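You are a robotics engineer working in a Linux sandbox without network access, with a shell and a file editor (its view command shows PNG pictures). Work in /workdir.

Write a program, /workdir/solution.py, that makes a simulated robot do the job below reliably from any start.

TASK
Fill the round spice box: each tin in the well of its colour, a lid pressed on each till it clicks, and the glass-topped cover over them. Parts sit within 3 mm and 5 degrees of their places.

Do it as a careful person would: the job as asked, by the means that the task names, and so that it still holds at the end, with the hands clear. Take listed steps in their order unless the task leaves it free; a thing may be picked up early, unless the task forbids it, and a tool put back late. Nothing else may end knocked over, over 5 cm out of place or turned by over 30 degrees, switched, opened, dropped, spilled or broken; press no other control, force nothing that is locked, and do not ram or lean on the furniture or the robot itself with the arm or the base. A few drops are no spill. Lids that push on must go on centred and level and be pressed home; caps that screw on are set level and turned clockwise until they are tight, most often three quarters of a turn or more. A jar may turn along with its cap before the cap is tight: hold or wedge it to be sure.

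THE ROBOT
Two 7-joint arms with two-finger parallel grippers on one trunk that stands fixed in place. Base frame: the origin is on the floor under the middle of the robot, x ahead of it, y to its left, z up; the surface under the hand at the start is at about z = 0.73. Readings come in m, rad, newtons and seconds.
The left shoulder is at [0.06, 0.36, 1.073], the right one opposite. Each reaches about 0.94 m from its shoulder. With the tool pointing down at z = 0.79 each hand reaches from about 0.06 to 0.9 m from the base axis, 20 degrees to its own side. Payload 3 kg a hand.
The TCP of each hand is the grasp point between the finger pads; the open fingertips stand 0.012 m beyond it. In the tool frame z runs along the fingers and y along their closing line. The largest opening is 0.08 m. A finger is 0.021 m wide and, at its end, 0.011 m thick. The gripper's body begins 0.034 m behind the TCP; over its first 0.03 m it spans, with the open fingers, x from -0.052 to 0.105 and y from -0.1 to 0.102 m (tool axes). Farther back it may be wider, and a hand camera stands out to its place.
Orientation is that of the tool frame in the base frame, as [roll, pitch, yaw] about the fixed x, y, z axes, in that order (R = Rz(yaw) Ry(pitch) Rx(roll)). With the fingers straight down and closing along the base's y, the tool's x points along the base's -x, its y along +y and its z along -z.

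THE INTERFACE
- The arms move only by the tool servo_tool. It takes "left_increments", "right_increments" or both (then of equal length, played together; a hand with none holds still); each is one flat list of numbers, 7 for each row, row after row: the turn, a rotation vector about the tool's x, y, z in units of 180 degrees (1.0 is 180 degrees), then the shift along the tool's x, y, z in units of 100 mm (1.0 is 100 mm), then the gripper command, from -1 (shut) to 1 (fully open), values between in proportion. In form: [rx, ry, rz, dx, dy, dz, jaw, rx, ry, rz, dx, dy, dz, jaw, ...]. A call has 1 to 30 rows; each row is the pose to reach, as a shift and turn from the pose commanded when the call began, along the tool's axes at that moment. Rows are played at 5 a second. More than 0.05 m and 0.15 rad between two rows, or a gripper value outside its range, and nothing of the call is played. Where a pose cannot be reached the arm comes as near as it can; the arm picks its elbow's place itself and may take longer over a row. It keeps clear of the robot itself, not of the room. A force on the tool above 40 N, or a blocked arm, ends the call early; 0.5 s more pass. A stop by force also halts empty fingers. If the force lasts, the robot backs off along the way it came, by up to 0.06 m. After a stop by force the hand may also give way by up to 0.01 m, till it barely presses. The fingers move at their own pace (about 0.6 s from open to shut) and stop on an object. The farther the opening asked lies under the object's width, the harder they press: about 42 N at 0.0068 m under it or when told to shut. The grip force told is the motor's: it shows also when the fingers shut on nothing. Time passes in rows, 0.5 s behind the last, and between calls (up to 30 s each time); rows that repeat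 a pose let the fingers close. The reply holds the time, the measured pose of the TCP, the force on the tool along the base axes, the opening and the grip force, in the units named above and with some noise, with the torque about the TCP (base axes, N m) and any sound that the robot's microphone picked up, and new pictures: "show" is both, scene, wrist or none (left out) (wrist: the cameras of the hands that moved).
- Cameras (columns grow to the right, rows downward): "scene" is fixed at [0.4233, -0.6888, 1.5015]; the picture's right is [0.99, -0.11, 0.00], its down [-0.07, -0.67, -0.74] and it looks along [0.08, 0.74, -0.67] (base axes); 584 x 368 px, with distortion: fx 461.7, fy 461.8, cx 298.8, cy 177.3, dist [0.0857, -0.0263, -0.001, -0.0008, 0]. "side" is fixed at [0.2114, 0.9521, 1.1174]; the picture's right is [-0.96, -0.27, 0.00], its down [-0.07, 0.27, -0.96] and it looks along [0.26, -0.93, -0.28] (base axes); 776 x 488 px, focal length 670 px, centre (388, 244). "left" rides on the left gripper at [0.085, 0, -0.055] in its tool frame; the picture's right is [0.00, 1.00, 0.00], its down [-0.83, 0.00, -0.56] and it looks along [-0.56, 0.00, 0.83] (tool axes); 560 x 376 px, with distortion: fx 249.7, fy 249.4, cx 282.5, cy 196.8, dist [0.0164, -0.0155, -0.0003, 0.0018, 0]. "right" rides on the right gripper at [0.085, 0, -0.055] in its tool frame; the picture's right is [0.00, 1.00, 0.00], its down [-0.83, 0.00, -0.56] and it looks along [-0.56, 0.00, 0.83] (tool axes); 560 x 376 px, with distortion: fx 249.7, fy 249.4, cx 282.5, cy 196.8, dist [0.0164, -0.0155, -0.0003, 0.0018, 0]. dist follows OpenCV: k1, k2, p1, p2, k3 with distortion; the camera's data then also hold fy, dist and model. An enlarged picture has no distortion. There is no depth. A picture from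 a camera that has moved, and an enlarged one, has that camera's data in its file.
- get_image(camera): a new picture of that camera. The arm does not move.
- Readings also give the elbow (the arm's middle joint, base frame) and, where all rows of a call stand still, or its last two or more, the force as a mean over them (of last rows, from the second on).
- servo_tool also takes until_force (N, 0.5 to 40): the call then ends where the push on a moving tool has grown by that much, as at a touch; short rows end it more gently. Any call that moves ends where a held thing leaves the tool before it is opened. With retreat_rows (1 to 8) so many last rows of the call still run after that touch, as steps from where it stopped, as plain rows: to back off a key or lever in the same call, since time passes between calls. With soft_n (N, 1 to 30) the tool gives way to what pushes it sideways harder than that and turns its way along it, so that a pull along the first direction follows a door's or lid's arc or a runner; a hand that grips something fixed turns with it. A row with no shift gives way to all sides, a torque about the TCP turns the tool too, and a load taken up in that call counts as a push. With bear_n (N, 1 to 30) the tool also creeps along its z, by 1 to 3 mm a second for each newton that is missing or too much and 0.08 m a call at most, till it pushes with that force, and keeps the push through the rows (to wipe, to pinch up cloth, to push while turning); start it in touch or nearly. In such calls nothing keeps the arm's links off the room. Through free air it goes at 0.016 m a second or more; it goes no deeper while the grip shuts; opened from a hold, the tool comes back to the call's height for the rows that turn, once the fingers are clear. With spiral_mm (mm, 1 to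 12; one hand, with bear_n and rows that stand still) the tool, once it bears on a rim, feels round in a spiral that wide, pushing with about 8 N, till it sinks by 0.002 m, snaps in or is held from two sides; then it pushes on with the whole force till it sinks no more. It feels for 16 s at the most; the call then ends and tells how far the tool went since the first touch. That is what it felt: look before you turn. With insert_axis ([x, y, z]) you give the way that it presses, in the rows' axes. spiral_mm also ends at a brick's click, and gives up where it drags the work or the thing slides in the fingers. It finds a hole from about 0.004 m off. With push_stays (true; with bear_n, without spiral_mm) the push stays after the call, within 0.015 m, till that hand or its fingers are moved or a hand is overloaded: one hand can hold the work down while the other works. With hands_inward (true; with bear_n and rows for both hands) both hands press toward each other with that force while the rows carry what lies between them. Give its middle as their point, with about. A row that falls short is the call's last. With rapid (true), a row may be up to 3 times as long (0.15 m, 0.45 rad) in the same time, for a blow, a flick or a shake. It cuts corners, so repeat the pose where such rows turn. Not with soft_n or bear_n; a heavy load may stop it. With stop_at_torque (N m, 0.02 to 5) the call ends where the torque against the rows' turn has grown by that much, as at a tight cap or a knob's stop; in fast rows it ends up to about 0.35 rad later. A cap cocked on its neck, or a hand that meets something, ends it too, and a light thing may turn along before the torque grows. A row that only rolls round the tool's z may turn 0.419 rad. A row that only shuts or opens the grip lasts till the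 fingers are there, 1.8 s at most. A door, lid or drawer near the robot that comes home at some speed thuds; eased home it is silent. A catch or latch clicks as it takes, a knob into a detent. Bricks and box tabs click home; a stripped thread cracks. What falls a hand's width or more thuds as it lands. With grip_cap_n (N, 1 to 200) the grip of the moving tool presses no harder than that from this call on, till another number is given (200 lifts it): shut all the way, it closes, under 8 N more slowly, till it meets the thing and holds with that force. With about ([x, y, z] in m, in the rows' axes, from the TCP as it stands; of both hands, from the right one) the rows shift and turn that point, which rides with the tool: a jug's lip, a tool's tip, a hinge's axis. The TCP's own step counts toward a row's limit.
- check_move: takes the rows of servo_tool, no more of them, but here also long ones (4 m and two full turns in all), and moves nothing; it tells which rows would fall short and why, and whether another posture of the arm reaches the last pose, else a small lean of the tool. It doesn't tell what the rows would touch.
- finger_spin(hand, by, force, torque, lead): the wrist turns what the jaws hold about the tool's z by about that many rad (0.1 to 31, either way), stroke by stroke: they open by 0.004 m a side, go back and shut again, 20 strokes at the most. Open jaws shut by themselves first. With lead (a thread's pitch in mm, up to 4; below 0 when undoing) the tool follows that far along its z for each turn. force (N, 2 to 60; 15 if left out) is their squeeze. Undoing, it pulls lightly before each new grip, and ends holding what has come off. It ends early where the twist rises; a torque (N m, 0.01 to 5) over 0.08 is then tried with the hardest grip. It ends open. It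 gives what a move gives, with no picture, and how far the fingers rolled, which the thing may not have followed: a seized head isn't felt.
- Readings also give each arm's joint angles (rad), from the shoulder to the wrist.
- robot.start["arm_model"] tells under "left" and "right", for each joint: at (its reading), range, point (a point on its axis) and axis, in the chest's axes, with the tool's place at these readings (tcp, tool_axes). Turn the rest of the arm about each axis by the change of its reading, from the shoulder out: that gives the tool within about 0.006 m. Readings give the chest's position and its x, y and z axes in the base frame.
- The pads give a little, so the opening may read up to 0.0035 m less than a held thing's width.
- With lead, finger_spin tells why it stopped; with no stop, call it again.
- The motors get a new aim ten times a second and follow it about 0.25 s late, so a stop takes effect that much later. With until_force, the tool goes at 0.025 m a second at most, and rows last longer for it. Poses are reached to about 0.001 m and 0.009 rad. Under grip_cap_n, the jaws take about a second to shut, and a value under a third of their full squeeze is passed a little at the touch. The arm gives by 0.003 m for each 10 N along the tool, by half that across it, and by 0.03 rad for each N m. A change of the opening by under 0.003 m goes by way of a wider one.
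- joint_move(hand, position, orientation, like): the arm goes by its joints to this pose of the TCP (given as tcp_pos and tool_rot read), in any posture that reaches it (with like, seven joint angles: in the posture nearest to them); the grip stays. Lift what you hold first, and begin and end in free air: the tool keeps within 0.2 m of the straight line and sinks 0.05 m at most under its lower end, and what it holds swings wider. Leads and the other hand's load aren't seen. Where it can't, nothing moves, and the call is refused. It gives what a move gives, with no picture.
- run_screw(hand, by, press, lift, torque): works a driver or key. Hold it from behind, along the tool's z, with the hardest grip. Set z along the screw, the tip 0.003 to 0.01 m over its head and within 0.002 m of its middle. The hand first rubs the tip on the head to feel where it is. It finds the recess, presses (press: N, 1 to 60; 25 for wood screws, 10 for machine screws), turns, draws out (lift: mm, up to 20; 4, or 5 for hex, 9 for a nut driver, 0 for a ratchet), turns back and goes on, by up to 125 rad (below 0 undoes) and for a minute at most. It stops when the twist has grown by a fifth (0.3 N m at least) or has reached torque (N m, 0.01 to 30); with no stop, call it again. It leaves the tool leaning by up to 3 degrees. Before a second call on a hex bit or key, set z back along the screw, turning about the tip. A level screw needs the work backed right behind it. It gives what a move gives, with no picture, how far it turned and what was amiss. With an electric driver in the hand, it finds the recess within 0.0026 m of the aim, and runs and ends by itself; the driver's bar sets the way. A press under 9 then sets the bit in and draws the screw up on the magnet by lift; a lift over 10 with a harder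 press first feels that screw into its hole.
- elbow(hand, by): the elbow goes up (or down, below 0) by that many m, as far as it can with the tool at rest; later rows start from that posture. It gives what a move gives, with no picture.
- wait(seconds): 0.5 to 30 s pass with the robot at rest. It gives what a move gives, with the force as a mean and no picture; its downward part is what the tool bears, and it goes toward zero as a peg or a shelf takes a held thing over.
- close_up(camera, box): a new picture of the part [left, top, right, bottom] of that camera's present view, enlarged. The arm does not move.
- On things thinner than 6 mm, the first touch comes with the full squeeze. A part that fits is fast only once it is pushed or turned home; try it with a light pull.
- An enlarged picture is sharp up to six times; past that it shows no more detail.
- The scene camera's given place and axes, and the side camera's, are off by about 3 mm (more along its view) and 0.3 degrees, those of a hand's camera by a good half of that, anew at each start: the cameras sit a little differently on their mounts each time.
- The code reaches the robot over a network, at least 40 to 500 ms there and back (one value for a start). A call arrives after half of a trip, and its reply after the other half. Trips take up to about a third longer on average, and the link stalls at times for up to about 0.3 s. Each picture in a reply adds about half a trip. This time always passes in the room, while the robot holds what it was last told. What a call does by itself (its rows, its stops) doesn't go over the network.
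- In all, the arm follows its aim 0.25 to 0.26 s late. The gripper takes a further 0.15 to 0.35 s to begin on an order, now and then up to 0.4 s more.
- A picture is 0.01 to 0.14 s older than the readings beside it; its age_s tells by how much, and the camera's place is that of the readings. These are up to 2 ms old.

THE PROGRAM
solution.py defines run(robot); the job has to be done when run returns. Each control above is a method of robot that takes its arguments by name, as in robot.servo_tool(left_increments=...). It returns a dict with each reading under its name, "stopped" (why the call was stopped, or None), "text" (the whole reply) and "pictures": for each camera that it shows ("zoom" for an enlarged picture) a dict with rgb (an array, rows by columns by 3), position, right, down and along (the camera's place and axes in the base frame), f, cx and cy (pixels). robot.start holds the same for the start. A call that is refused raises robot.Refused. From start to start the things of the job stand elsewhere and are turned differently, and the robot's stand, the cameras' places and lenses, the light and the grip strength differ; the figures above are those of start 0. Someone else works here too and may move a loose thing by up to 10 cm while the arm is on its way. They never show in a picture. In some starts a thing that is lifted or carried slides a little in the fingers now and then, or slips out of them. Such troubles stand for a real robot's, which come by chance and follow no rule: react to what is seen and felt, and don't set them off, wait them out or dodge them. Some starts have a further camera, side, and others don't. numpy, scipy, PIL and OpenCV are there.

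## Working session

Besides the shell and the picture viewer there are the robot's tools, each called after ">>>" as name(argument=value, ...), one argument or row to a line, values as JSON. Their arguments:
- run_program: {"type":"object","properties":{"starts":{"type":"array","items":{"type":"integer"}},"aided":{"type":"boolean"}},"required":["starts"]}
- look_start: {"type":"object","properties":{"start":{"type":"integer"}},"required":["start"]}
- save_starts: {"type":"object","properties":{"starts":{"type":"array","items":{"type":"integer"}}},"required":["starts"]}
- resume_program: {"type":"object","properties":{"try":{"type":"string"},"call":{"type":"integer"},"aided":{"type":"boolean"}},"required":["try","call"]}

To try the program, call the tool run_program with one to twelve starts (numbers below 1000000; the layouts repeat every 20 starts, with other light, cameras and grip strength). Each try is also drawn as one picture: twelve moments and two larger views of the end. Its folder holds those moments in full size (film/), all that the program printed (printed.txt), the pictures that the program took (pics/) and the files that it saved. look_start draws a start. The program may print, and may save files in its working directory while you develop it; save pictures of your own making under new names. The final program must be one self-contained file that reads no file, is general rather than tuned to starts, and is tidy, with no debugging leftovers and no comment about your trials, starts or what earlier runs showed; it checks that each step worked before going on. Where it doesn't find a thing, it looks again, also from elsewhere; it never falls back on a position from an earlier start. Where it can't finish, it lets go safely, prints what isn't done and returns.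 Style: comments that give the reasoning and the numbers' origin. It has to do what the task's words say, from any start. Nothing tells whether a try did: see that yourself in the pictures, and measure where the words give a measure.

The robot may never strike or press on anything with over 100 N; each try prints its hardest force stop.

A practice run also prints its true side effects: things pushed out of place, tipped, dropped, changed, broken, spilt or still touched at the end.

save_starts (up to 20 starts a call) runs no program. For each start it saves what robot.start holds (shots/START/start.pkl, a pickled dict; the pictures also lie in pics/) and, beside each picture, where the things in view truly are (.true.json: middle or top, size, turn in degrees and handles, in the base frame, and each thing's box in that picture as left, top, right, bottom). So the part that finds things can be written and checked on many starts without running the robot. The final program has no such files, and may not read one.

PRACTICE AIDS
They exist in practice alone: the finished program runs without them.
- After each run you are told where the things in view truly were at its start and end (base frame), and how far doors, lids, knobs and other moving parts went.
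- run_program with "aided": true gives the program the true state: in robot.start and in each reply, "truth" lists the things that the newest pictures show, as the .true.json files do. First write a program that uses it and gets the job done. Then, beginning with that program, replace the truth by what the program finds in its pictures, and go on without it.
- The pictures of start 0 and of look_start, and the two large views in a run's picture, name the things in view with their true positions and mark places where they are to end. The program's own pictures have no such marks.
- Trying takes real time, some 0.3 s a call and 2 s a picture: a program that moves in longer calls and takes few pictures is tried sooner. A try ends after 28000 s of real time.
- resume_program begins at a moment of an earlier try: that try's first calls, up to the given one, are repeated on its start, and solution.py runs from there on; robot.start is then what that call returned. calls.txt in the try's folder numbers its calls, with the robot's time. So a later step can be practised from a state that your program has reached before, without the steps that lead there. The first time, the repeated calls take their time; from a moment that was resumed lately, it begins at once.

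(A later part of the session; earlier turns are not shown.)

```bash
cd /workdir && cat dev/p0_head.py && cat dev/p2_motion.py
```

```text
"""Fill the round spice box: tins into their wells, a lid on each, the cover on top.

The hand cameras do all the seeing. A survey from above maps the parts and the
instruction card; the painted rings of the block then serve to calibrate both
cameras. Each part is measured again just before it is gripped, and once more in
the fingers, together with its place, just before it is set down. Whenever a look
or a touch disagrees with the map, the table is surveyed anew.

Lengths are in metres, angles in radians, and "height" is above the table top.
"""
import contextlib
import copy
import itertools
from dataclasses import dataclass

import cv2
import numpy as np
from scipy import ndimage
from scipy.optimize import least_squares, linear_sum_assignment
from scipy.spatial.transform import Rotation

# Sizes of the parts, measured in calibrated hand-camera pictures and by touch.
TABLE_Z = 0.73            # as given; the calibration refines it
TABLE_DEPTH = 0.59
BLOCK_R, BLOCK_H = 0.106, 0.030
STEP_H = 0.022            # the shoulder of the block on which the cover rests
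WELL_PITCH, WELL_FLOOR = 0.0683, 0.012
RING_R = 0.0275           # outer edge of the painted ring round a well
TIN_R, TIN_H = 0.023, 0.044
BAND_H = 0.0365           # above this the tin's wall is bare steel
RIM_R = 0.0216            # middle of the tin's 1 mm wide steel rim
LID_R, LID_H = 0.0255, 0.012
WINDOW_R, LID_TOP_R = 0.017, 0.0248     # edges of the lid's flat steel ring
TIN_SEATED_H = WELL_FLOOR + TIN_H
LID_SEATED_H = 0.060
COVER_R, COVER_H, GLASS_R = 0.106, 0.046, 0.0887
KNOB_R, KNOB_H = 0.014, 0.076
CARD_WIDTH, CARD_H, CARD_DEPTH = 0.42, 0.265, 0.153     # it leans back by 30 degrees

# Each kind of part: its radius and height, its foot's height when it is home and
# where it first meets its seat, and the width by which the fingers take it.
RADIUS = {"tin": TIN_R, "lid": LID_R, "cover": COVER_R}
HEIGHT = {"tin": TIN_H, "lid": LID_H, "cover": COVER_H}
HOME = {"tin": WELL_FLOOR, "lid": LID_SEATED_H - LID_H, "cover": STEP_H}
MOUTH = {"tin": BLOCK_H, "lid": TIN_SEATED_H, "cover": BLOCK_H}
WIDTH = {"tin": 2 * TIN_R, "lid": 2 * LID_R, "cover": 2 * KNOB_R}

# The colours in the order of the card, as the hand cameras show them on the painted
# rings and on the tins' walls, which the table lights from below.
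COLOURS = {"green": ((62, 98, 51), (36, 43, 17)),
           "blue": ((61, 75, 113), (32, 32, 38)),
           "yellow": ((121, 96, 27), (74, 56, 10)),
           "red": ((94, 32, 24), (59, 21, 10)),
           "black": ((35, 30, 26), (28, 21, 11)),
           "purple": ((99, 67, 108), (44, 27, 33)),
           "white": ((186, 179, 160), (75, 66, 48))}

UP = np.array([0.0, 0.0, 1.0])
# The hand camera in the tool frame: its place, and its right, down, along axes.
CAMERA_AT = np.array([0.085, 0.0, -0.055])
CAMERA_AXES = np.array([[0, 1, 0], [-0.8277, 0, -0.5612], [-0.5612, 0, 0.8277]]).T


def unit_circle(n):
    angle = np.arange(n) * 2 * np.pi / n
    return np.column_stack([np.cos(angle), np.sin(angle), np.zeros(n)])


def about_z(angle):
    cos, sin = np.cos(angle), np.sin(angle)
    return np.array([[cos, -sin, 0], [sin, cos, 0], [0, 0, 1]])


def attitude(yaw, lean):
    """The tool's axes. Poses are (x, y, z, yaw, lean) throughout.

    lean tips the hand toward its camera, about the closing line. That line stays
    level, so a part gripped with some lean is level again at that lean and any yaw.
    """
    cos, sin = np.cos(lean), np.sin(lean)
    return about_z(yaw) @ np.array([[-cos, 0, sin], [0, 1, 0], [-sin, 0, -cos]])


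def at_height(point, z):
    return np.array([point[0], point[1], z])


def apart(a, b):
    """Distance as seen from above."""
    return float(np.hypot(a[0] - b[0], a[1] - b[1]))


def corners(low, high):
    return np.array(list(itertools.product(*zip(low, high))))


def sheet(low, high, spacing):
    """A grid of points between two corners."""
    axes = [np.linspace(a, b, int(np.ceil((b - a) / spacing)) + 1) for a, b in zip(low, high)]
    return np.stack(np.meshgrid(*axes), axis=-1).reshape(-1, 3)


def finger_boxes(opening):
    """Both fingers in the tool frame: a slim tip, and a thicker part above it."""
    y = opening / 2
    return [((-0.0105, side * y, z0), (0.0105, side * (y + thick), z1))
            for side in (-1, 1)
            for z0, z1, thick in ((-0.009, 0.012, 0.012), (-0.036, -0.009, 0.026))]


def cylinder(foot, radius, height, axes=np.eye(3)):
    """Points on a cylinder's wall, about 6 mm apart round it and 12 mm along it."""
    circle = radius * unit_circle(int(radius * 1000) + 1)
    levels = np.linspace(0, height, int(height / 0.012) + 2)
    return np.vstack([circle + level * UP for level in levels]) @ axes.T + foot


# ---------------------------------------------------------------------- arms

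class Trouble(Exception):
    """A look or a touch disagreed with the map."""


class OutOfReach(Trouble):
    """An arm went only as near to a pose as it could."""


def raised(pose, by):
    return pose + [0, 0, by, 0, 0]


def between(start, end, step, turn_step):
    """Evenly spaced poses after start, up to end."""
    change = end - start
    n = np.ceil(max(np.linalg.norm(change[:3]) / step, np.linalg.norm(change[3:]) / turn_step, 1))
    return [start + change * k / n for k in range(1, int(n) + 1)]


@dataclass(eq=False)
class Part:
    """A part that isn't home yet."""
    kind: str
    top: np.ndarray             # the middle of its top; of the cover's glass
    shade: np.ndarray = None
    colour: str = None
    heading: float = None       # of a tin that has fallen on its side: the way that its top faces

    @property
    def fallen(self):
        return self.heading is not None

    def axis(self):
        return about_z(self.heading)[:, 0] if self.fallen else UP

    def foot(self):
        return self.top - HEIGHT[self.kind] * self.axis()

    def bounds(self):
        """The upright cylinder round it, as (foot, radius, height)."""
        if self.fallen:
            return (self.top + self.foot()) / 2 - TIN_R * UP, np.hypot(TIN_R, TIN_H / 2), 2 * TIN_R
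        return self.foot(), RADIUS[self.kind], HEIGHT[self.kind]


# Beyond these leans the hand's back or its camera would come within 1 cm of the table.
LEAN_LIMITS = (-1.0, 0.65)


@dataclass
class Load:
    """A part in the fingers."""
    part: Part
    top: np.ndarray             # the middle of its top in the tool frame
    lean: float                 # the lean at which it is level
    origin: np.ndarray          # the pose at which it was taken
    fast: bool = False          # a lid that has snapped onto its tin

    @property
    def kind(self):
        return self.part.kind

    def axes(self):
        return attitude(0, self.lean).T

    def foot(self):
        return self.top - HEIGHT[self.kind] * self.axes()[:, 2]

    def pose_over(self, foot, yaw):
        """The pose that stands the part on this point: level, or as nearly so as the hand can lean."""
        lean = np.clip(self.lean, *LEAN_LIMITS)
        foot = foot + RADIUS[self.kind] * abs(np.sin(self.lean - lean)) * UP
        return np.array([*(foot - attitude(yaw, lean) @ self.foot()), yaw, lean])


# The hand in the tool frame, within the span that the robot's data give and checked by
# touch. Body and wrist are slabs with round ends: half length, radius, from z, to z.
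HAND_SLABS = [(0.055, 0.052, -0.11, -0.034), (0.0, 0.052, -0.28, -0.034)]
CAMERA_BOX = ((0.0, -0.022, -0.16), (0.107, 0.022, -0.045))


def clearance(points, pose, opening, load=None):
    """The least gap between the obstacles' points and the hand at this pose, with its load."""
    def gap(beyond):
        return (np.linalg.norm(beyond.clip(0), axis=1) + beyond.max(1).clip(None, 0)).min(initial=0.05)

    def slab_gap(q, half, radius, low, high):
        x, y, z = q.T
        return gap(np.column_stack([np.hypot(x, (abs(y) - half).clip(0)) - radius,
                                    np.maximum(low - z, z - high)]))

    q = (points - pose[:3]) @ attitude(*pose[3:])
    q = q[(abs(q[:, :2]) < 0.15).all(1) & (q[:, 2] < 0.12)]
    gaps = [gap(np.maximum(np.minimum(a, b) - q, q - np.maximum(a, b)))
            for a, b in [CAMERA_BOX] + finger_boxes(opening)]
    gaps += [slab_gap(q, *slab) for slab in HAND_SLABS]
    if load:
        gaps.append(slab_gap((q - load.top) @ load.axes(), 0, RADIUS[load.kind], -HEIGHT[load.kind], 0))
    return min(gaps)


class Arm:
    """One arm: its readings, the pose it was last told to reach (its aim), and its camera."""

    def __init__(self, robot, name):
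        self.robot, self.name = robot, name
        self.side = 1 if name == "left" else -1
        self.lens = robot.start["pictures"][name]
        self.mount = np.zeros(6)
        self.table_z = None     # the table's level in this arm's own readings
        self.load = None
        self.read(robot.start)
        self.jaw, self.aim = 0.08, np.zeros(5)
        self.aim_here()

    def read(self, reply):
        self.at = np.array(reply[self.name + "_tcp_pos"])
        self.axes = Rotation.from_euler("xyz", reply[self.name + "_tool_rot"]).as_matrix()
        self.width = reply[self.name + "_gripper_width"]
        self.joints = reply[self.name + "_joint angles"]

    def aim_here(self):
        self.told_at, self.told_axes = self.at, self.axes
        # The yaw counts on past half a turn, so that the wrist goes back the way it came.
        _, yaw = np.unwrap([self.aim[3], np.arctan2(-self.axes[0, 1], self.axes[1, 1])])
        self.aim = np.array([*self.at, yaw, -np.arcsin(self.axes[2, 0])])

    def aim_at(self, pose):
        self.aim, self.told_at, self.told_axes = pose, pose[:3], attitude(*pose[3:])

    def rows(self, poses):
        """The poses as rows of servo_tool: turns and shifts from the pose last told, along its axes."""
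        numbers = []
        for pose in poses:
            spin = Rotation.from_matrix(self.told_axes.T @ attitude(*pose[3:])).as_rotvec()
            shift = (pose[:3] - self.told_at) @ self.told_axes
            numbers += [*spin / np.pi, *shift * 10, self.jaw / 0.04 - 1]
        return [float(x) for x in numbers]

    def servo(self, rows, **options):
        """One call of servo_tool. Raises Trouble if the load is lost."""
        reply = self.robot.servo_tool(**{self.name + "_increments": rows}, **options)
        self.read(reply)
        if self.load and "snap" in reply["text"]:
            self.load.fast = True
        if reply["stopped"] or "soft_n" in options:
            self.aim_here()
        if self.load and self.width < WIDTH[self.load.kind] - 0.008:
            kind, self.load = self.load.kind, None
            raise Trouble(f"the {kind} slipped out of the {self.name} hand")
        return reply

    def move(self, *stops):
        """Go through free air from stop to stop, and come to rest at the last."""
        poses, start = [], self.aim
        for stop in stops:
            # The arm follows a row late: a repeated row keeps it from cutting the corner.
            poses += between(start, stop, 0.03 if self.load else 0.04, 0.13) + [stop]
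            start = stop
        poses.append(start)
        for k in range(0, len(poses), 30):
            reply = self.servo(self.rows(poses[k:k + 30]))
            if reply["stopped"]:
                raise Trouble(reply["stopped"])
            if "out of reach" in reply["text"]:
                self.aim_here()
                raise OutOfReach(f"the {self.name} arm fell short")
            self.aim_at(poses[k:k + 30][-1])
        # Rows count from a pose that the robot doesn't report. Its tally here is drawn a
        # quarter of the way toward each reading at rest, so that it can't drift away.
        twist = Rotation.from_matrix(self.told_axes.T @ self.axes).as_rotvec()
        self.told_at = self.told_at + (self.at - self.told_at) / 4
        self.told_axes = self.told_axes @ Rotation.from_rotvec(twist / 4).as_matrix()

    def lower(self, z, force, aside=(0, 0)):
        """Go straight down to z, or till the push has grown by this force. True if it did."""
        start = self.aim + [*aside, 0, 0, 0]
        end = raised(start, z - start[2])
        reply = self.servo(self.rows(between(start, end, 0.005, 0.13) + [end]), until_force=force)
        if not reply["stopped"]:
            self.aim_at(end)
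        elif "row's line" in reply["stopped"]:
            self.aim_at(raised(end, self.at[2] - z))
        return bool(reply["stopped"])

    def press(self, z, force, aside=(0, 0)):
        """Like lower, but giving way sideways, so that a chamfer can lead the load in.

        A stop acts 0.25 s late; at 6 mm a second that adds only 5 N.
        """
        start = self.aim + [*aside, 0, 0, 0]
        rows = self.rows(between(start, raised(start, z - start[2]), 0.0012, 0.13)[:30])
        return bool(self.servo(rows, until_force=force, soft_n=1)["stopped"])

    def set_jaws(self, opening):
        self.jaw = opening
        self.servo([0.0] * 6 + [float(opening / 0.04 - 1)])

    def wound_up(self):
        """Over many moves the upper arm creeps round its own axis, till it meets a joint's limit."""
        return abs(self.joints[2]) > 0.7

    def unwind(self, posture):
        """Take the posture nearest to these joint angles, with the tool back where it is."""
        angles = Rotation.from_matrix(attitude(*self.aim[3:])).as_euler("xyz")
        self.read(self.robot.joint_move(hand=self.name, position=self.aim[:3].tolist(),
                                        orientation=angles.tolist(), like=posture))
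        self.aim_here()

    def strain(self, pose):
        """0 where the arm has room to spare, 1 or more where it is stretched out or folded up.

        By the arm's model the wrist sits 0.207 behind the TCP and 0.088 aside, and the
        elbow lets it be 0.21 to 0.72 from the shoulder. It turns from -3.65 to 2.08.
        """
        to_wrist = pose[:3] - 0.207 * attitude(*pose[3:])[:, 2] - [0.06, 0.36 * self.side, 1.073]
        span = np.hypot(np.hypot(*to_wrist[:2]) - 0.088, to_wrist[2])
        twist = pose[3] - np.arctan2(to_wrist[1], to_wrist[0])
        return max(0, (span - 0.68) / 0.035, (0.30 - span) / 0.06, (twist - 1.7) / 0.3, (-3.2 - twist) / 0.3)

    def can_reach(self, stops):
        rows = self.rows(between(self.aim, stops[0], 1.0, 2.0) + stops[1:])
        return "every row is in reach" in self.robot.check_move(**{self.name + "_increments": rows})["text"]

    def look(self, points=None):
        """A picture of the hand's camera, enlarged to the part that shows these points."""
        if points is None:
            picture = self.robot.get_image(camera=self.name)["pictures"][self.name]
        else:
            right, down, along = (self.axes @ CAMERA_AXES).T
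            now = dict(self.lens, position=self.at + self.axes @ CAMERA_AT,
                       right=right, down=down, along=along)
            size = np.array(self.lens["rgb"].shape[1::-1])
            pixels = View(now, self.mount, self.width).project(points).clip(0, size)
            box = [int(x) for x in (*pixels.min(0), *pixels.max(0))]
            picture = self.robot.close_up(camera=self.name, box=box)["pictures"]["zoom"]
        view = View(picture, self.mount, self.width)
        self.at, self.axes = view.tool_at, view.tool_axes
        return view

    def look_at_load(self, also=np.empty((0, 3))):
        """Measure how the load sits in the fingers, in which it may have slid or tipped."""
        load = self.load
        view = self.look(np.vstack([also, cylinder(self.load_foot(), RADIUS[load.kind] + 0.008,
                                                   HEIGHT[load.kind])]))
        seen = measure_held(view.within(self.at, self.axes), load.kind, load.top, load.lean)
        if seen:
            load.top, load.lean = seen
        return view

    def load_foot(self):
        return self.at + self.axes @ self.load.foot()

    def load_lowest(self):
        """The level of the load's lowest edge."""
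        axis = self.axes @ self.load.axes()[:, 2]
        return self.load_foot()[2] - RADIUS[self.load.kind] * np.hypot(*axis[:2])

    def load_bodies(self):
        """What the load hides from the camera; through the cover's glass it sees the block."""
        load = self.load
        if not load:
            return []
        axes = self.axes @ load.axes()
        if load.kind != "cover":
            return [cylinder(self.load_foot(), RADIUS[load.kind] + 0.001, HEIGHT[load.kind], axes)]
        top = self.at + self.axes @ load.top
        wall = [cylinder(self.load_foot(), r, COVER_H, axes).reshape(-1, int(r * 1000) + 1, 3)
                for r in (COVER_R + 0.001, GLASS_R - 0.001)]
        wall = [w[:, np.linspace(0, w.shape[1] - 1, 25).astype(int)] for w in wall]
        wall[1] = wall[1][-1:]
        return [cylinder(top, KNOB_R + 0.002, KNOB_H - COVER_H, axes)] + [
            np.vstack([w[:, k:k + 2].reshape(-1, 3) for w in wall]) for k in range(24)]
```

```bash
cd /workdir && cp dev/final_v3.py solution.py && sed -n 1,340p dev/p3_job.py
```

```text
# ------------------------------------------------------------------- the map

@dataclass(eq=False)
class Well:
    colour: str
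    tin: bool = False
    lid: bool = False


class Table:
    """What stands where."""

    def __init__(self):
        self.z = TABLE_Z
        self.block = None       # x, y, yaw
        self.card = None        # x, y, yaw of the middle of its foot
        self.surroundings = []  # points on the card, the wall and the basket
        self.edges = None       # the least and the greatest x, y of the table top
        self.wells = []
        self.parts = []
        self.covered = False

    def place(self, well, height):
        return at_height(well_places(self.block)[self.wells.index(well)], self.z + height)

    def on_card(self, points):
        return np.asarray(points) @ about_z(self.card[2]).T + at_height(self.card, self.z)

    def card_body(self, height=0.0):
        """The card with the stand behind it, from this height up."""
        outline = (CARD_DEPTH * height / CARD_H, height), (CARD_DEPTH, CARD_H), (CARD_DEPTH, height)
        return self.on_card([(x, side * CARD_WIDTH / 2, z) for side in (-1, 1) for x, z in outline])

    def map_card(self, plan, views):
        score, card = find_card(plan, views, self.z, self.block[0] + BLOCK_R)
        note("card", score, card * 1000)
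        if score > 0.5:
            self.card = card

    def map_surroundings(self, views):
        """The card, the wall at the table's far edge, and the basket beyond its right edge."""
        foot, beside = at_height(self.card, self.z), CARD_WIDTH / 2 + np.arange(0.03, 0.1, 0.004)
        far = table_edge(views, foot + [0.12, 0, 0], np.array([1, 0, 0]), np.append(beside, -beside))[0]
        left, right = (table_edge(views, foot + [0, side * beside[0], 0], np.array([0, side, 0]),
                                  side * np.arange(-0.15, 0.3, 0.01))[1] for side in (1, -1))
        note("edges", (far - foot[0]) * 1000, (left - foot[1]) * 1000, (right - foot[1]) * 1000)
        self.edges = np.array([(far - TABLE_DEPTH, right), (far, left)])
        # The card's face and the two sides of its stand: a box, sheared to a wedge.
        wedge = sheet((0, -CARD_WIDTH / 2, 0), (CARD_DEPTH, CARD_WIDTH / 2, CARD_H), 0.01)
        wedge = wedge[(wedge[:, 0] == 0) | (abs(wedge[:, 1]) == CARD_WIDTH / 2)]
        wedge[:, 0] += (CARD_DEPTH - wedge[:, 0]) * wedge[:, 2] / CARD_H
        self.surroundings = [self.on_card(wedge), sheet((far, -0.6, self.z), (far, 0.6, self.z + 0.6), 0.012)]
        # The basket's rim, and the cloths in it: from and to how far beyond the edge, and how high.
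        for inner, outer, height in ((0.045, 0.075, 0.033), (0.075, 0.2, 0.058)):
            self.surroundings.append(sheet((far - 0.6, right - outer, self.z + height),
                                           (far, right - inner, self.z + height), 0.015))

    def cylinders(self, but=None):
        """Everything round, as (foot, radius, height)."""
        things = [(at_height(self.block, self.z), BLOCK_R, BLOCK_H)]
        for well in self.wells:
            if well.tin and well is not but:
                radius, height = (LID_R, LID_SEATED_H) if well.lid else (TIN_R, TIN_SEATED_H)
                things.append((self.place(well, BLOCK_H), radius, height - BLOCK_H))
        covers = [at_height(self.block, self.z + STEP_H)] if self.covered else []
        for part in self.parts:
            if part is not but and part.kind == "cover":
                covers.append(part.foot())
            elif part is not but:
                things.append(part.bounds())
        for foot in covers:
            things += [(foot, COVER_R, COVER_H), (foot + COVER_H * UP, KNOB_R, KNOB_H - COVER_H)]
        return things

    def bodies(self, z, but=None):
        """What may hide a rim at this level from a camera above."""
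        return [self.card_body(z - self.z)] + [
            cylinder(at_height(foot, max(foot[2], z)), radius + 0.001, foot[2] + height - max(foot[2], z))
            for foot, radius, height in self.cylinders(but) if foot[2] + height > z + 0.002]

    def obstacles(self, but=None):
        """Points on all that the hands must not touch."""
        points = list(self.surroundings)
        for foot, radius, height in self.cylinders(but):
            points.append(cylinder(foot, radius, height))
            points += [cylinder(foot + height * UP, r, 0) for r in np.arange(radius - 0.02, 0.02, -0.02)]
        return np.unique(np.vstack(points), axis=0)

    def vacant(self, xy, radius, inset=0.0):
        """Where, of these places, a thing of this radius could stand, this far within the edges."""
        free = ((xy > self.edges[0] + inset) & (xy < self.edges[1] - inset)).all(-1)
        # Each of two things may be 3 mm off on the map.
        for foot, other, _ in self.cylinders():
            free &= np.linalg.norm(xy - foot[:2], axis=-1) > other + radius - 0.006
        return free

    def ring_shades(self, views):
        return [ring_shade(views, at_height(place, self.z + BLOCK_H)) for place in well_places(self.block)]

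    def map_block(self, plan, views):
        """Find the block again, and see which of its wells are still filled and if it is covered."""
        # The wells show by their rings when empty, else by the tins or lids in them.
        scores = [plan.joint_score(views, self.z + height, RIMS[kind]) for kind, height in
                  (("well", BLOCK_H), ("tin", TIN_SEATED_H), ("lid", LID_SEATED_H))]
        yaws = self.block[2] + np.radians(np.arange(-30, 30, 1))
        best, block = best_pattern(plan, np.max(scores, axis=0), yaws)
        if best < 0.5:
            return False
        self.block = block
        # The pattern repeats every 60 degrees; the rings' colours tell which turn it is.
        outer, names = self.ring_shades(views)[1:], [well.colour for well in self.wells[1:]]
        misfits = [shade_costs(outer[k:] + outer[:k], names, 0).trace() for k in range(6)]
        self.block[2] += np.argmin(misfits) * np.pi / 3
        tins, lids = (plan.value(score, well_places(self.block)) for score in scores[1:])
        note("block", best, self.block * 1000, "turn", np.array(misfits), "tins", tins, "lids", lids)
        # The record is only overruled where hardly anything of the rim shows.
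        for well, tin, lid in zip(self.wells, tins, lids):
            well.lid = well.lid and lid > 0.5
            well.tin = well.tin and (well.lid or tin > 0.3)
        glass = plan.joint_score(views, self.z + STEP_H + COVER_H, RIMS["cover"])
        self.covered = plan.value(glass, self.block[None])[0] > 0.55
        return True

    def map_parts(self, plan, views, held):
        """Find the parts that are neither home nor held. Returns the kinds that are missing."""
        due = {"cover": not self.covered, "tin": sum(not well.tin for well in self.wells),
               "lid": sum(not well.lid for well in self.wells)}
        self.parts = []

        def lacking(kind):
            return due[kind] - sum(part.kind == kind for part in self.parts + held)

        for kind, rims, least in (("cover", "cover", 0.55), ("lid", "lid", 0.6), ("tin", "far tin", 0.38)):
            z = self.z + HEIGHT[kind]
            peaks = plan.peaks(plan.joint_score(views, z, RIMS[rims]), least) if lacking(kind) else []
            note(kind, lacking(kind), [round(float(v), 2) for v, _ in peaks[:lacking(kind) + 2]])
            for _, xy in peaks:
                if lacking(kind) and self.vacant(xy, RADIUS[kind]):
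                    self.parts.append(Part(kind, at_height(xy, z)))
        # A tin that isn't seen standing may lie on its side, where something hides the wood.
        for middle in self.strange_places(plan, views) if lacking("tin") else []:
            found = lacking("tin") and find_fallen(views, middle, 0.02, np.radians(np.arange(-175, 181, 5)))
            if found:
                tin = Part("tin", found[0], heading=found[1])
                if self.vacant(tin.bounds()[0][:2], 0.015):
                    self.parts.append(tin)
        missing = [kind for kind in due for _ in range(lacking(kind))]
        # A fallen tin is named by what is left over, and read once it stands again.
        tins = [part for part in self.parts if part.kind == "tin" and not part.fallen]
        for tin in tins:
            tin.shade = self.read_shade(tin, views)
        self.name_tins([part.colour for part in held])
        return missing + ["tin's colour"] * (sum(tin.shade is None for tin in tins) > 1)

    def strange_places(self, plan, views):
        """The places at which something that isn't on the map hides the wood; the plainest first."""
        strange = unlike_wood(plan, views, self.z + TIN_R, self.vacant(plan.xy, 0.009, inset=0.025))
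        # The wood's grain stays under 0.02. The black tin, which differs least, makes 0.15.
        peaks = plan.peaks(ndimage.uniform_filter(strange, round(0.03 / plan.cell)), 0.05)
        note("strange", [(round(float(v), 2), np.round(xy * 1000).tolist()) for v, xy in peaks[:10]])
        return [at_height(xy, self.z + TIN_R) for _, xy in peaks[:10]]

    def name_tins(self, held):
        """Each loose tin gets one of the colours that are neither home nor in a hand."""
        tins = [part for part in self.parts if part.kind == "tin"]
        names = [well.colour for well in self.wells if not well.tin and well.colour not in held]
        for tin, name in zip(tins, name_colours([tin.shade for tin in tins], names, 1)):
            tin.colour = name

    def read_shade(self, tin, views):
        foot = tin.foot()
        nearer = [[cylinder(f, r + 0.002, h + 0.001) for f, r, h in self.cylinders(tin)
                   if apart(f, view.at) - r < apart(foot, view.at)] for view in views]
        return wall_shade([view.without(b) for view, b in zip(views, nearer)], foot)

    def still_to_do(self):
        return ([f"the {well.colour} tin" for well in self.wells if not well.tin]
                + [f"the lid of the {well.colour} tin" for well in self.wells if not well.lid]
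                + ["the tins and their lids"] * (not self.wells) + ["the cover"] * (not self.covered))


# ------------------------------------------------------------------- the job

LOOK_Z = 1.03           # survey height of the TCP: 3 cm above the card's top
# Places to survey from, from the middle of the card's foot to either side. Two of them
# look into the pocket between the card's side and the wall.
LOOKOUTS = ((-0.02, 0.27), (-0.07, 0.35), (-0.12, 0.07), (-0.30, 0.0), (-0.28, 0.27))
# Where a hand waits, and the arm's joint angles there with the elbow straight above.
REST = (0.36, 0.52)
REST_POSTURE = [-0.49, -0.6, 0.0, 2.75, 0.0, 1.0, -0.49]
YAWS = np.radians(np.arange(-90, 91, 5))
# Leaning more than UPRIGHT, the camera sees a held part's rim nearly edge on. Leaning
# more than STEEPEST, it would come within 1 cm of the table.
LEANS = (-0.4, -0.3, -0.2, -0.15, -0.1, -0.05, 0.0, 0.05, 0.1, 0.25, 0.35, 0.45, 0.55, 0.65)
UPRIGHT = 0.12
STEEPEST = {"tin": 0.65, "lid": 0.45, "cover": UPRIGHT}
# A fallen tin is taken across its wall, at one of these turns from its heading and leans.
# Leaning over to the other limit then brings it to within 0.57 rad of upright; up to about
# 0.8 it settles on its foot by itself.
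FALLEN_GRIPS = [(np.pi, lean) for lean in (0.55, 0.4, 0.2, 0.0)] + [(0, lean) for lean in (-0.8, -0.6, -0.4)]
PLAY = 0.012            # the jaws open this much wider than a part to go round it
RELEASE = 0.007         # and this much to let go of it between its neighbours
GRIP = {"tin": 0.039, "lid": 0.015, "cover": 0.070}     # the TCP above a part's foot
# From this height of the TCP the camera has the whole part in view, and the
# fingertips pass over all that stands on the table.
HOVER = {"tin": 0.095, "lid": 0.095, "cover": 0.16}
CARRY = {"tin": 0.070, "lid": 0.094, "cover": 0.072}    # a part's foot over its place
# A part that is stood down may seem this high above the table; a lid under it would make 0.012.
SLACK = 0.01
# A chamfer leads a part in from 2 mm off. If it stays caught, these offsets are tried,
# first along the camera's line of sight, where the measures are weakest.
NUDGES = 0.0016 * np.array([(0, 0, 0), (0, 0, 0), (-1, 0, 0), (1, 0, 0), (0, 1, 0), (0, -1, 0)])


class Job:
    def __init__(self, robot):
        self.robot = robot
        self.arms = [Arm(robot, "left"), Arm(robot, "right")]
        self.table = Table()
        self.surveys = 0

    # .............................................................. travelling

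    def route(self, arm, goal):
        """Stops that lead the hand to the goal clear of everything.

        The straight way is tried first, then ways that go higher or back from the card.
        """
        points, start, opening = self.table.obstacles(), arm.aim, max(arm.jaw, arm.width)
        # The way needn't be wider than its ends, but the goal may not lie inside anything.
        at_start, at_goal = (clearance(points, p, opening, arm.load) for p in (start, goal))
        enough = min(0.01, at_start, max(at_goal, -0.002)) - 0.002
        detours = sorted(itertools.product((0, 0.06, 0.12, 0.2), (0, 0.03, 0.07, 0.15, 0.25)), key=sum)
        for back, up in detours:
            stops = [goal]
            if back or up:
                x, z = max(start[0], goal[0]) - back, min(start[2], goal[2]) + up
                bends = [np.array([min(p[0], x), p[1], max(p[2], z), *p[3:]]) for p in (start, goal)]
                stops = [p for p in bends if (p != start).any() and (p != goal).any()] + stops
            poses = (p for a, b in zip([start] + stops, stops) for p in between(a, b, 0.012, 0.12))
            if all(clearance(points, p, opening, arm.load) >= enough for p in poses):
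                return stops
        raise Trouble(f"the {arm.name} hand has no clear way")

    def go(self, arm, goal):
        # Till the surroundings are mapped, all moves stay high up or near the block.
        arm.move(*(self.route(arm, goal) if self.table.surroundings else [goal]))

    def rest(self, arm):
        lean = np.clip(arm.load.lean, *LEAN_LIMITS) if arm.load else 0
        self.go(arm, np.array([REST[0], REST[1] * arm.side, LOOK_Z, 0, lean]))
        if arm.wound_up() and not arm.load:
            arm.unwind(REST_POSTURE)
            note("unwound", arm.name, np.array(arm.joints))

    def make_way(self, arm, goal):
        """Send the other hand to its rest if it is near this hand's goal."""
        other = self.arms[arm is self.arms[0]]
        if other.side * other.aim[1] < 0.5 and other.side * (other.aim[1] - goal[1]) < 0.45:
            self.rest(other)

    def travel(self, arm, goal):
        if arm.wound_up() and not arm.load:
            self.rest(arm)
        self.make_way(arm, goal)
        self.go(arm, goal)

    def look_from(self, arm, pose, points=None):
        # A view from as near as the arm gets will do.
        with contextlib.suppress(OutOfReach):
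            self.travel(arm, pose)
        return arm.look(points).without(arm.load_bodies())

    # ............................................................... surveying

    def look_down(self, arm, x, y, yaw=0.0):
        # Leaning 0.3 rad back, the camera looks nearly straight down.
        pose = np.array([x, y, LOOK_Z, yaw, -0.3])
        while arm.strain(pose) > 0.5 and pose[0] > 0.45:
            pose[0] -= 0.02
        return self.look_from(arm, pose)

    def prepare(self):
        """Find the block and the card, calibrate the cameras, and read the wells' colours."""
        table, views = self.table, []
        for arm in self.arms:
            arm.move(raised(arm.aim, max(0, LOOK_Z - arm.aim[2])))
        plan = Plan((0.15, -0.55), (1.0, 0.55), 0.0015)
        # Two views a hand cover the middle of what it reaches; two more go farther out.
        for places in (((0.42, 0.25), (0.52, 0.1)), ((0.56, 0.3), (0.34, 0.32))):
            views += [self.look_down(arm, x, y * arm.side) for arm in self.arms for x, y in places]
            rings = plan.joint_score(views, table.z + BLOCK_H, RIMS["well"])
            score, table.block = best_pattern(plan, rings, np.radians(np.arange(0, 60, 2)))
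            table.map_card(plan, views)
            if score > 0.5 and table.card is not None:
                break
        else:
            raise Trouble("the block or the card wasn't found")
        rings = [view for arm in self.arms[::-1] for view in self.calibrate(arm)]
        table.wells = [Well(name) for name in name_colours(table.ring_shades(rings), list(COLOURS), 0)]

    def calibrate(self, arm):
        """Find how the camera sits on the hand, from three different views of the rings."""
        table, views, sightings = self.table, [], []
        middle = at_height(table.block, table.z + BLOCK_H)
        # Turning the hand tells the camera's error from the block's place, and the second
        # height tells it from the table's level.
        for yaw, lean, height in ((0, -0.45, 0.22), (-1.2, -0.1, 0.16), (1.2, -0.1, 0.16)):
            axes = attitude(yaw, lean)
            along = axes @ CAMERA_AXES[:, 2]
            camera = middle + along * height / along[2]
            pose = np.array([*(camera - axes @ CAMERA_AT), yaw, lean])
            views.append(self.look_from(arm, pose, middle + BLOCK_R * unit_circle(24)))
            sightings += ring_sightings(views[-1], table.block, middle[2])
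        if len(sightings) < 12 or len({id(view) for view, _, _ in sightings}) < 3:
            raise Trouble("too few rings were seen to calibrate a camera")
        mount, z, block, miss = solve_mount(sightings, table.block, TABLE_Z)
        note("mount", arm.name, mount[:3] * 1000, z * 1000, miss * 1000)
        # A ring is placed to a tenth of a millimetre, unless the block moved between the views.
        if miss > 0.0002:
            raise Trouble("the views of the rings don't agree")
        arm.mount, arm.table_z, table.z, table.block = mount, z, z, block
        return views

    def survey(self):
        """Map the table; look again, from a little elsewhere, as long as something is missing."""
        table = self.table
        plan = Plan(table.card[:2] - (0.55, 0.48), table.card[:2] + (0.2, 0.48), 0.0015)
        for _ in range(3):
            x, y, yaw = (0.025, 0.03, 0.35) * np.sin(self.surveys * np.array([2.0, 1.1, 1.6]))
            self.surveys += 1
            views = [self.look_down(arm, table.card[0] + dx + x, table.card[1] + dy * arm.side + y, yaw)
                     for arm in self.arms for dx, dy in LOOKOUTS]
            table.map_card(plan, views)
            views = [view.without([table.card_body()]) for view in views]
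            table.map_surroundings(views)
            held = [arm.load.part for arm in self.arms if arm.load]
            missing = table.map_parts(plan, views, held) if table.map_block(plan, views) else ["block"]
```

```bash
cd /workdir && sed -n 340,680p dev/p3_job.py; cat dev/p8_topple.py dev/p8_full.py dev/p9_dev.py
```

```text
            missing = table.map_parts(plan, views, held) if table.map_block(plan, views) else ["block"]
            if not missing:
                return
            print("Not seen:", ", ".join(missing))
        if "block" in missing:
            raise Trouble("the block wasn't found")

    # ................................................................. picking

    def seat(self, kind, well):
        """Where the foot of a part of this kind is to end."""
        table = self.table
        return table.place(well, HOME[kind]) if well else at_height(table.block, table.z + HOME[kind])

    def well_for(self, part):
        """A tin's own well; for a lid the middle one first, then from left to right."""
        table = self.table
        if part.kind == "tin":
            return next(well for well in table.wells if well.colour == part.colour)
        if part.kind == "lid":
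            return min((well for well in table.wells if well.tin and not well.lid),
                       key=lambda well: (well is not table.wells[0], -table.place(well, 0)[1]))
        return None

    @staticmethod
    def grips(part, steepest):
        """The ways to take the part: yaw, lean, and how far that lean is from the best."""
        if part.fallen:
            return [(part.heading + turn + 2 * np.pi * n, lean, abs(0.55 - lean if turn else 0.95 + lean))
                    for turn, lean in FALLEN_GRIPS for n in (-1, 0)]
        return [(yaw, lean, abs(lean)) for yaw in YAWS for lean in LEANS if lean <= steepest]

    @staticmethod
    def grip_pose(part, yaw, lean):
        if part.fallen:
            # Near the top, so that the hand stays high when it stands the tin up.
            return np.array([*(part.top - 0.01 * part.axis() + 0.005 * UP), yaw, lean])
        # A leaning fingertip reaches down with its corner, 0.0105 from its middle.
        rise = 0.0105 * abs(np.sin(lean)) - 0.012 * (1 - np.cos(lean))
        return np.array([*(part.foot() + (GRIP[part.kind] + rise) * UP), yaw, lean])

    def choose_grip(self, part, steepest):
        """The hand and pose with which to take the part: clear of things, then plain and near."""
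        kind, points = part.kind, self.table.obstacles(but=part)
        points = points[np.linalg.norm(points - part.top, axis=1) < 0.45]
        seat, options = self.seat(kind, self.well_for(part)), []
        for yaw, lean, tilt in self.grips(part, steepest):
            pose = self.grip_pose(part, yaw, lean)
            lifted = raised(pose, CARRY[kind])
            over_seat = np.array([*seat[:2], lifted[2], 0, min(lean, UPRIGHT)])
            gap = min(clearance(points, p, WIDTH[kind] + PLAY) for p in (pose, lifted))
            # A millimetre under 8 of gap costs as much as 0.1 rad of lean or 1 rad of yaw.
            cost = 150 * max(0, 0.008 - gap) + 0.15 * abs(yaw) + 1.5 * tilt
            for arm in self.arms:
                strain = max(arm.strain(p) for p in (pose, lifted, over_seat))
                offside = max(0, (self.table.block[1] - part.top[1]) * arm.side)
                if strain < 1 and gap > -0.002:
                    options.append((cost + 3 * offside + 0.3 * strain, arm, pose))
        for _, arm, pose in sorted(options, key=lambda option: option[0])[:40]:
            self.make_way(arm, pose)
            if arm.can_reach([raised(pose, CARRY[kind]), pose]):
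                note("grip", kind, part.colour, part.top[:2], arm.name, np.degrees(pose[3:]), clearance(points, pose, WIDTH[kind] + PLAY) * 1000, arm.strain(pose))
                return arm, pose
        raise Trouble(f"no grip on a {kind} is clear and in reach")

    def find_again(self, arm, part):
        """Measure the part from close above. Returns how far that is from its place on the map."""
        table, (foot, radius, height) = self.table, part.bounds()
        view = arm.look(cylinder(foot, radius + 0.012, height))
        clear = view.without(table.bodies(part.top[2], but=part))
        if part.fallen:
            headings = part.heading + np.radians(np.arange(-12, 13, 3))
            top, _ = find_fallen([clear], foot + TIN_R * UP, 0.01, headings) or (None, None)
        else:
            top = measure(clear, part.kind, part.top, 0.01)
        if top is None:
            raise Trouble(f"a {part.kind} is no longer where it was seen")
        note("seen", (top - part.top)[:2] * 1000)
        shift, part.top = (top - part.top)[:2], top
        if part.kind == "tin" and not part.fallen:
            seen = table.read_shade(part, [view])
            part.shade = part.shade if seen is None else seen
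            table.name_tins([])
            note("shade", part.colour, part.shade - shade(COLOURS[part.colour][1]))
        return shift

    def pick(self, part, steepest):
        """Take the part and lift it. Returns the arm that holds it."""
        table, kind = self.table, part.kind
        arm, pose = self.choose_grip(part, steepest)
        table.z = arm.table_z
        part.top[2] = table.z + (TIN_R if part.fallen else HEIGHT[kind])
        arm.jaw = WIDTH[kind] + PLAY
        # Leaning toward the camera lowers it by about 0.1 m a radian.
        self.travel(arm, np.array([*pose[:2], table.z + HOVER[kind] + 0.1 * max(0, pose[4]), *pose[3:]]))
        shift = self.find_again(arm, part)
        pose = self.grip_pose(part, *pose[3:])
        if arm.lower(pose[2] + 0.03, 4, shift) or arm.lower(pose[2], 4, 0.5 * (pose[:2] - arm.at[:2])):
            raise Trouble(f"the hand touched something beside a {kind}")
        offset = (part.top - arm.at) @ arm.axes
        arm.set_jaws(0)
        note("gripped", offset * 1000, arm.width * 1000)
        # The pads give by about 1.5 mm.
        if abs(arm.width - WIDTH[kind] + 0.0015) > 0.003:
            raise Trouble(f"the fingers didn't close on a {kind}")
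        # Closing, the fingers have centred the part between them.
        axis = part.axis() @ arm.axes
        arm.load = Load(part, offset * [1, 0, 1], np.arctan2(-axis[0], -axis[2]), pose)
        table.parts.remove(part)
        arm.move(raised(arm.aim, CARRY[kind]))
        return arm

    def fetch(self, part):
        """Pick the part. If it has fallen or needs a steep grip, stand it down and take it again."""
        arm = self.pick(part, STEEPEST[part.kind])
        if part.fallen or arm.load.origin[4] > UPRIGHT:
            self.stand_down(arm)
            arm = self.pick(part, UPRIGHT)
        return arm

    # ................................................................. placing

    def setting_yaw(self, arm, well):
        """The yaw near the present one with which the open fingers fit best round the seat."""
        load, options = arm.load, []
        points, seat = self.table.obstacles(but=well), self.seat(load.kind, well)
        points = points[np.linalg.norm(points - seat, axis=1) < 0.45]
        for yaw in YAWS:
            pose = load.pose_over(seat, yaw)
            if arm.strain(pose) < 1:
                gap = clearance(points, pose, WIDTH[load.kind] + RELEASE)
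                # A millimetre under 6 of gap costs as much as turning by 2 rad.
                cost = 200 * max(0, 0.006 - gap) + 0.1 * abs(yaw - arm.aim[3]) + 0.05 * abs(yaw)
                options.append((cost, yaw))
        if not options:
            raise Trouble(f"the {arm.name} hand can't reach the block")
        return min(options)[1]

    def measure_seat(self, arm, view, well):
        """Where the load's foot is to end, by the tin for a lid, else by the wells; or None."""
        table, kind = self.table, arm.load.kind
        view = view.without(arm.load_bodies())
        if kind == "lid":
            rim = table.place(well, TIN_SEATED_H)
            seen = measure(view.without(table.bodies(rim[2], but=well)), "tin", rim, 0.008)
            note("tin at", None if seen is None else (seen - rim)[:2] * 1000)
            return None if seen is None else at_height(seen, table.z + HOME[kind])
        by, z = ("well", table.z + BLOCK_H) if kind == "tin" else ("lid", table.z + LID_SEATED_H)
        pose = measure_block(view.without(table.bodies(z)), by, table.block, z)
        # Beyond the survey's error the block has been moved, perhaps by more than a whole well.
        if pose is None or apart(pose, table.block) > 0.006:
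            return None
        note("block", (pose - table.block) * 1000)
        table.block = pose
        return self.seat(kind, well)

    def put(self, arm):
        """Set the load into its place, press it home and let go."""
        table, load, kind = self.table, arm.load, arm.load.kind
        table.z, well = arm.table_z, self.well_for(load.part)
        yaw, seat = self.setting_yaw(arm, well), self.seat(kind, well)
        around_seat = (cylinder(table.place(well, MOUTH[kind]), 0.036, 0) if kind == "lid" else
                       cylinder(at_height(table.block, table.z + BLOCK_H), BLOCK_R, 0))
        for attempt, nudge in enumerate(NUDGES):
            self.travel(arm, load.pose_over(at_height(seat, table.z + CARRY[kind]), yaw))
            view = arm.look_at_load(around_seat)
            seen = self.measure_seat(arm, view, well)
            if seen is not None:
                seat = seen
            elif kind == "lid" and attempt:
                # The tin has come up with the lid, which proves it fast. Both go back down.
                load.fast = True
            else:
                raise Trouble(f"the place for a {kind} is no longer where it was")
            # A part that has tipped is better stood down and taken afresh than forced in.
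            if abs(load.lean - load.origin[4]) > 0.06 and not load.fast:
                raise Trouble(f"a {kind} has tipped in the fingers")
            if self.press_home(arm, seat + about_z(yaw) @ nudge, yaw):
                break
            arm.move(raised(arm.aim, table.z + CARRY[kind] - arm.load_foot()[2]))
        else:
            raise Trouble(f"a {kind} doesn't go home")
        arm.load = None
        arm.set_jaws(WIDTH[kind] + RELEASE)
        if well:
            setattr(well, kind, True)
        arm.move(raised(arm.aim, 0.05))
        top = seat + HEIGHT[kind] * UP
        seen = measure(arm.look(cylinder(top, RADIUS[kind] + 0.008, 0)), kind, top, 0.004)
        note("left at", None if seen is None else (seen - top)[:2] * 1000)
        if seen is None:
            raise Trouble(f"a {kind} that was let go isn't seen in its place")
        table.covered = kind == "cover"

    def press_home(self, arm, seat, yaw):
        """Lower the load onto its seat. True if it went all the way, and a lid clicked."""
        load, kind = arm.load, arm.load.kind

        def over_seat(z):
            return load.pose_over(at_height(seat, z), yaw)

        arm.move(over_seat(arm.load_foot()[2]))
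        # Friction keeps the arm a little off its aim, by the same amount as long as it goes
        # on downward. So the aim is corrected on the way, by the miss of the stage before.
        miss = np.zeros(2)
        for z in (arm.load_foot()[2] - 0.012, self.table.z + MOUTH[kind] + 0.005):
            touched = arm.lower(over_seat(z)[2], 5, 0.7 * miss)
            miss = (seat - arm.load_foot())[:2] * (not touched)
            note("  miss", miss * 1000, touched or "")
            if touched:
                break
        # A lid clicks at about 3 N. Much more than 10 N would turn a caught part in the pads.
        for aside in (0.6 * miss, (0, 0)):
            stopped = arm.press(over_seat(seat[2] - 0.007)[2], 10, aside)
            note("  press", stopped, load.fast, (arm.load_foot() - seat) * 1000)
            if abs(arm.load_foot()[2] - seat[2]) > 0.0015:
                arm.look_at_load()
            short = abs(arm.load_foot()[2] - seat[2])
            # The camera tells a slide to about 1.5 mm; a part that is caught stands 4 mm high or more.
            if kind != "lid" and stopped and short < 0.0025:
                return True
            # A lid that is fast is home, unless its tin stands on the block, 18 mm high.
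            if kind == "lid" and load.fast and short < 0.009:
                return True
        return False

    def free_spot(self, arm):
        """The spot and yaw nearest to where the load was taken at which it can be stood down.

        There must also be room to take it again with an upright hand, by twice the map's error.
        """
        table, load, points = self.table, arm.load, self.table.obstacles()
        low, high = table.edges + [[0.04], [-0.04]]
        spots = sheet((*low, arm.table_z), (table.card[0] + 0.05, high[1], arm.table_z), 0.015)
        # A hand that leans far over needs much room, which it may find beyond the table's edge.
        yaws = (0.0, 0.7, -0.7, 1.4, -1.4) if load.part.fallen else (load.origin[3], 0.0)

        def has_room(spot, yaw):
            again = np.array([*(spot + GRIP[load.kind] * UP), yaw, 0])
            return all(arm.strain(pose) < 0.8 and clearance(points, pose, WIDTH[load.kind] + PLAY, held) > 0.012
                       for pose, held in ((again, None), (load.pose_over(spot, yaw), load)))

        options = itertools.product(sorted(spots, key=lambda spot: apart(spot, load.origin)), yaws)
        for spot, yaw in itertools.islice((option for option in options if has_room(*option)), 40):
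            standing = load.pose_over(spot, yaw)
            self.make_way(arm, standing)
            if arm.can_reach([raised(standing, CARRY[load.kind]), standing]):
                return spot, yaw
        raise Trouble(f"there is no room to stand a {load.kind} down")

    def stand_down(self, arm, slack=SLACK):
        """Stand the load on the table, to take it afresh or to have the hand free to look round."""
        load, kind = arm.load, arm.load.kind
        foot, yaw = self.free_spot(arm)
        note("stand down", foot[:2] * 1000, np.degrees(yaw))
        standing = load.pose_over(foot, yaw)
        self.travel(arm, raised(standing, CARRY[kind]))
        touched = arm.lower(standing[2] + 0.015, 4) or arm.press(standing[2] - 0.01, 4)
        note("  stood", touched, (arm.load_foot() - foot) * 1000)
        if touched and arm.load_lowest() > foot[2] + slack:
            arm.look_at_load()
        if touched and arm.load_lowest() < foot[2] + slack:
            load.part.top, load.part.heading = at_height(arm.load_foot(), foot[2] + HEIGHT[kind]), None
            self.table.parts.append(load.part)
            arm.load = None
            arm.set_jaws(WIDTH[kind] + PLAY)
        arm.move(raised(arm.aim, CARRY[kind]))
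        if arm.load:
            raise Trouble(f"a {kind} couldn't be stood down")

    # ................................................................ the order

    def next_part(self):
        """Tins in the card's order, then lids from left to right, then the cover."""
        table = self.table
        kind = ("tin" if not all(well.tin for well in table.wells) else
                "lid" if not all(well.lid for well in table.wells) else "cover")
        parts = [part for part in table.parts if part.kind == kind]
        if not parts:
            raise Trouble(f"no {kind} is in sight")
        # A fallen tin comes last, when there is most room round it.
        return min(parts, key=lambda p: (p.fallen, list(COLOURS).index(p.colour) if p.colour else -p.top[1]))

    def back_off(self, slack=SLACK):
        """Lift the hands out from between things, and stand down what they hold."""
        for arm in self.arms:
            if not arm.load and arm.jaw == 0:
                arm.set_jaws(min(0.08, arm.width + RELEASE))
            with contextlib.suppress(OutOfReach):
                if arm.aim[2] < self.table.z + 0.12:
                    arm.move(raised(arm.aim, self.table.z + 0.12 - arm.aim[2]))
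            if arm.load:
                # If the map is too stale for that, the hand keeps its load till after the survey.
                with contextlib.suppress(Trouble):
                    self.stand_down(arm, slack)
            if not arm.load:
                arm.jaw = 0.08

    def fill(self):
        """Map the table and do what is still to be done."""
        self.back_off()
        if not self.table.wells:
            self.prepare()
        self.survey()
        for arm in self.arms:
            if arm.load:
                # The spot has just been seen to be free, so whatever touches is the load itself.
                self.stand_down(arm, slack=np.inf)
        while not self.table.covered:
            self.put(self.fetch(self.next_part()))

    def work(self):
        """Go on after each trouble, till five in a row have brought the job no further."""
        setbacks, least_left = 0, np.inf
        while not self.table.covered and setbacks < 5:
            try:
                self.fill()
            except (Trouble, self.robot.Refused) as trouble:
                note("TROUBLE", trouble)
                print("Looking again:", trouble)
                left = len(self.table.still_to_do()) if self.table.wells else np.inf
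                setbacks, least_left = 1 if left < least_left else setbacks + 1, min(left, least_left)
        with contextlib.suppress(Trouble, self.robot.Refused):
            self.back_off(slack=np.inf)
        for arm in self.arms:
            with contextlib.suppress(Trouble, self.robot.Refused):
                self.rest(arm)
        if not self.table.covered:
            print("Not done:", ", ".join(self.table.still_to_do()))


def run(robot):
    Job(robot).work()


# ---- practice only: lay some tins on their sides
def _topple(job, rng, near):
    global LEANS
    table, keep = job.table, LEANS
    tins = [p for p in table.parts if p.kind == "tin" and not p.fallen]
    want = _WANT[:]
    order = sorted(tins, key=lambda p: (p.colour not in want, rng.random()))
    LEANS = (0.55, 0.65)
    try:
        for part in order:
            try:
                job.choose_grip(part, 0.65)
            except Trouble:
                continue
            arm = job.pick(part, 0.65); break
        else:
            return None
    finally:
        LEANS = keep
    if part.colour in _WANT: _WANT.remove(part.colour)
    load, points = arm.load, table.obstacles()
    lean = load.lean - 1.2
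    yaw = rng.uniform(-3.4, 1.4)
    for k in range(4000):
        if k % 400 == 399: yaw = rng.uniform(-3.4, 1.4)
        spot = np.array([rng.uniform(table.block[0] - 0.07, table.card[0] - 0.04), rng.uniform(table.block[1] - 0.1, table.edges[1, 1] - 0.04), table.z])
        mid = load.top - 0.022 * load.axes()[:, 2]
        pose = np.array([*(spot + 0.0295 * UP - attitude(yaw, lean) @ mid), yaw, lean])
        gap = clearance(points, pose, 0.058, load)
        if arm.strain(pose) < 0.7 and 0.005 < gap < near and clearance(points, raised(pose, 0.07), 0.058, load) > 0.005 and arm.can_reach([raised(pose, 0.07), pose]): break
    else:
        job.stand_down(arm); return None
    job.travel(arm, raised(pose, 0.07))
    arm.lower(pose[2] + 0.012, 4) or arm.press(pose[2] - 0.01, 3)
    arm.load = None; arm.set_jaws(0.056); arm.move(raised(arm.aim, 0.07))
    part.heading = (yaw + np.pi) % (2 * np.pi) - np.pi
    part.top = spot + TIN_R * UP + 0.024 * part.axis(); table.parts.append(part)
    note("TOPPLED", part.colour, spot[:2] * 1000, np.degrees(part.heading))
    return part
_WANT = []
def _seeded(robot):
    return np.random.default_rng(int(robot.start["pictures"]["scene"]["rgb"].sum()))

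class _Enough(Exception): pass
def run(robot):
    job, rng = Job(robot), _seeded(robot)
    _WANT.extend(rng.choice(list(COLOURS), 3, replace=False))
    job.prepare(); job.survey()
    for k in range(2):
        try:
            _topple(job, rng, 0.025)
        except Trouble as t:
            note("TROUBLE in hook", t); job.back_off(); job.survey()
    note("SURVEY")
    job.table.parts = [p for p in job.table.parts if not p.fallen]
    for a in job.arms: a.jaw = 0.08
    nxt = job.next_part
    def next_part():
        if all(w.tin for w in job.table.wells): raise _Enough
        return nxt()
    job.next_part = next_part
    with contextlib.suppress(_Enough):
        job.work()


# ---- dev hooks
import pickle as _pk, time as _time
_T, _N, _LINES, _LOUD = [0.0], [0], [], [False]
def note(*a):
    def f(x):
        if isinstance(x, np.ndarray): return '[' + ' '.join(f'{v:.3f}' if abs(x).max() < 1 and a[0] == 'grip' else f'{v:.2f}' for v in x) + ']'
        return f'{x:.2f}' if isinstance(x, (float, np.floating)) else str(x)
    line = ' '.join([f'{_T[0]:.0f}', f'#{_N[0]}', *map(f, a)]); _LINES.append(line)
    if _LOUD[0]: print(line)
class _Rec:
    def __init__(s, robot):
        s.r, s.start, s.Refused, s.log = robot, robot.start, robot.Refused, []
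        s.log.append(('start', {}, s.strip(robot.start)))
    def strip(s, r):
        r = dict(r)
        r['pictures'] = {k: dict(p, rgb=cv2.imencode('.png', p['rgb'])[1]) for k, p in (r.get('pictures') or {}).items()}
        return r
    def __getattr__(s, n):
        def call(**kw):
            r = getattr(s.r, n)(**kw); _T[0] = r.get('time', _T[0]) or _T[0]
            s.log.append((n, kw, s.strip(r))); _N[0] += 1
            for l in r['text'].split('\n'):
                if l.startswith('heard') and 'snap' not in l: note('HEARD', l)
            return r
        return call
_run = run
def run(robot):
    if type(robot).__name__ == 'Replay': return _run(robot)
    rec = _Rec(robot); t0 = _time.time()
    try: _run(rec)
    finally:
        open('notes.txt', 'w').write('\n'.join(_LINES) + '\n')
        _pk.dump(rec.log, open('log.pkl', 'wb'))
        print(f'troubles {sum("TROUBLE" in l for l in _LINES)} calls {len(rec.log)} pictures {sum(len(l[2]["pictures"]) for l in rec.log)} real {_time.time()-t0:.0f}s cpu {_time.process_time():.0f}s')
```

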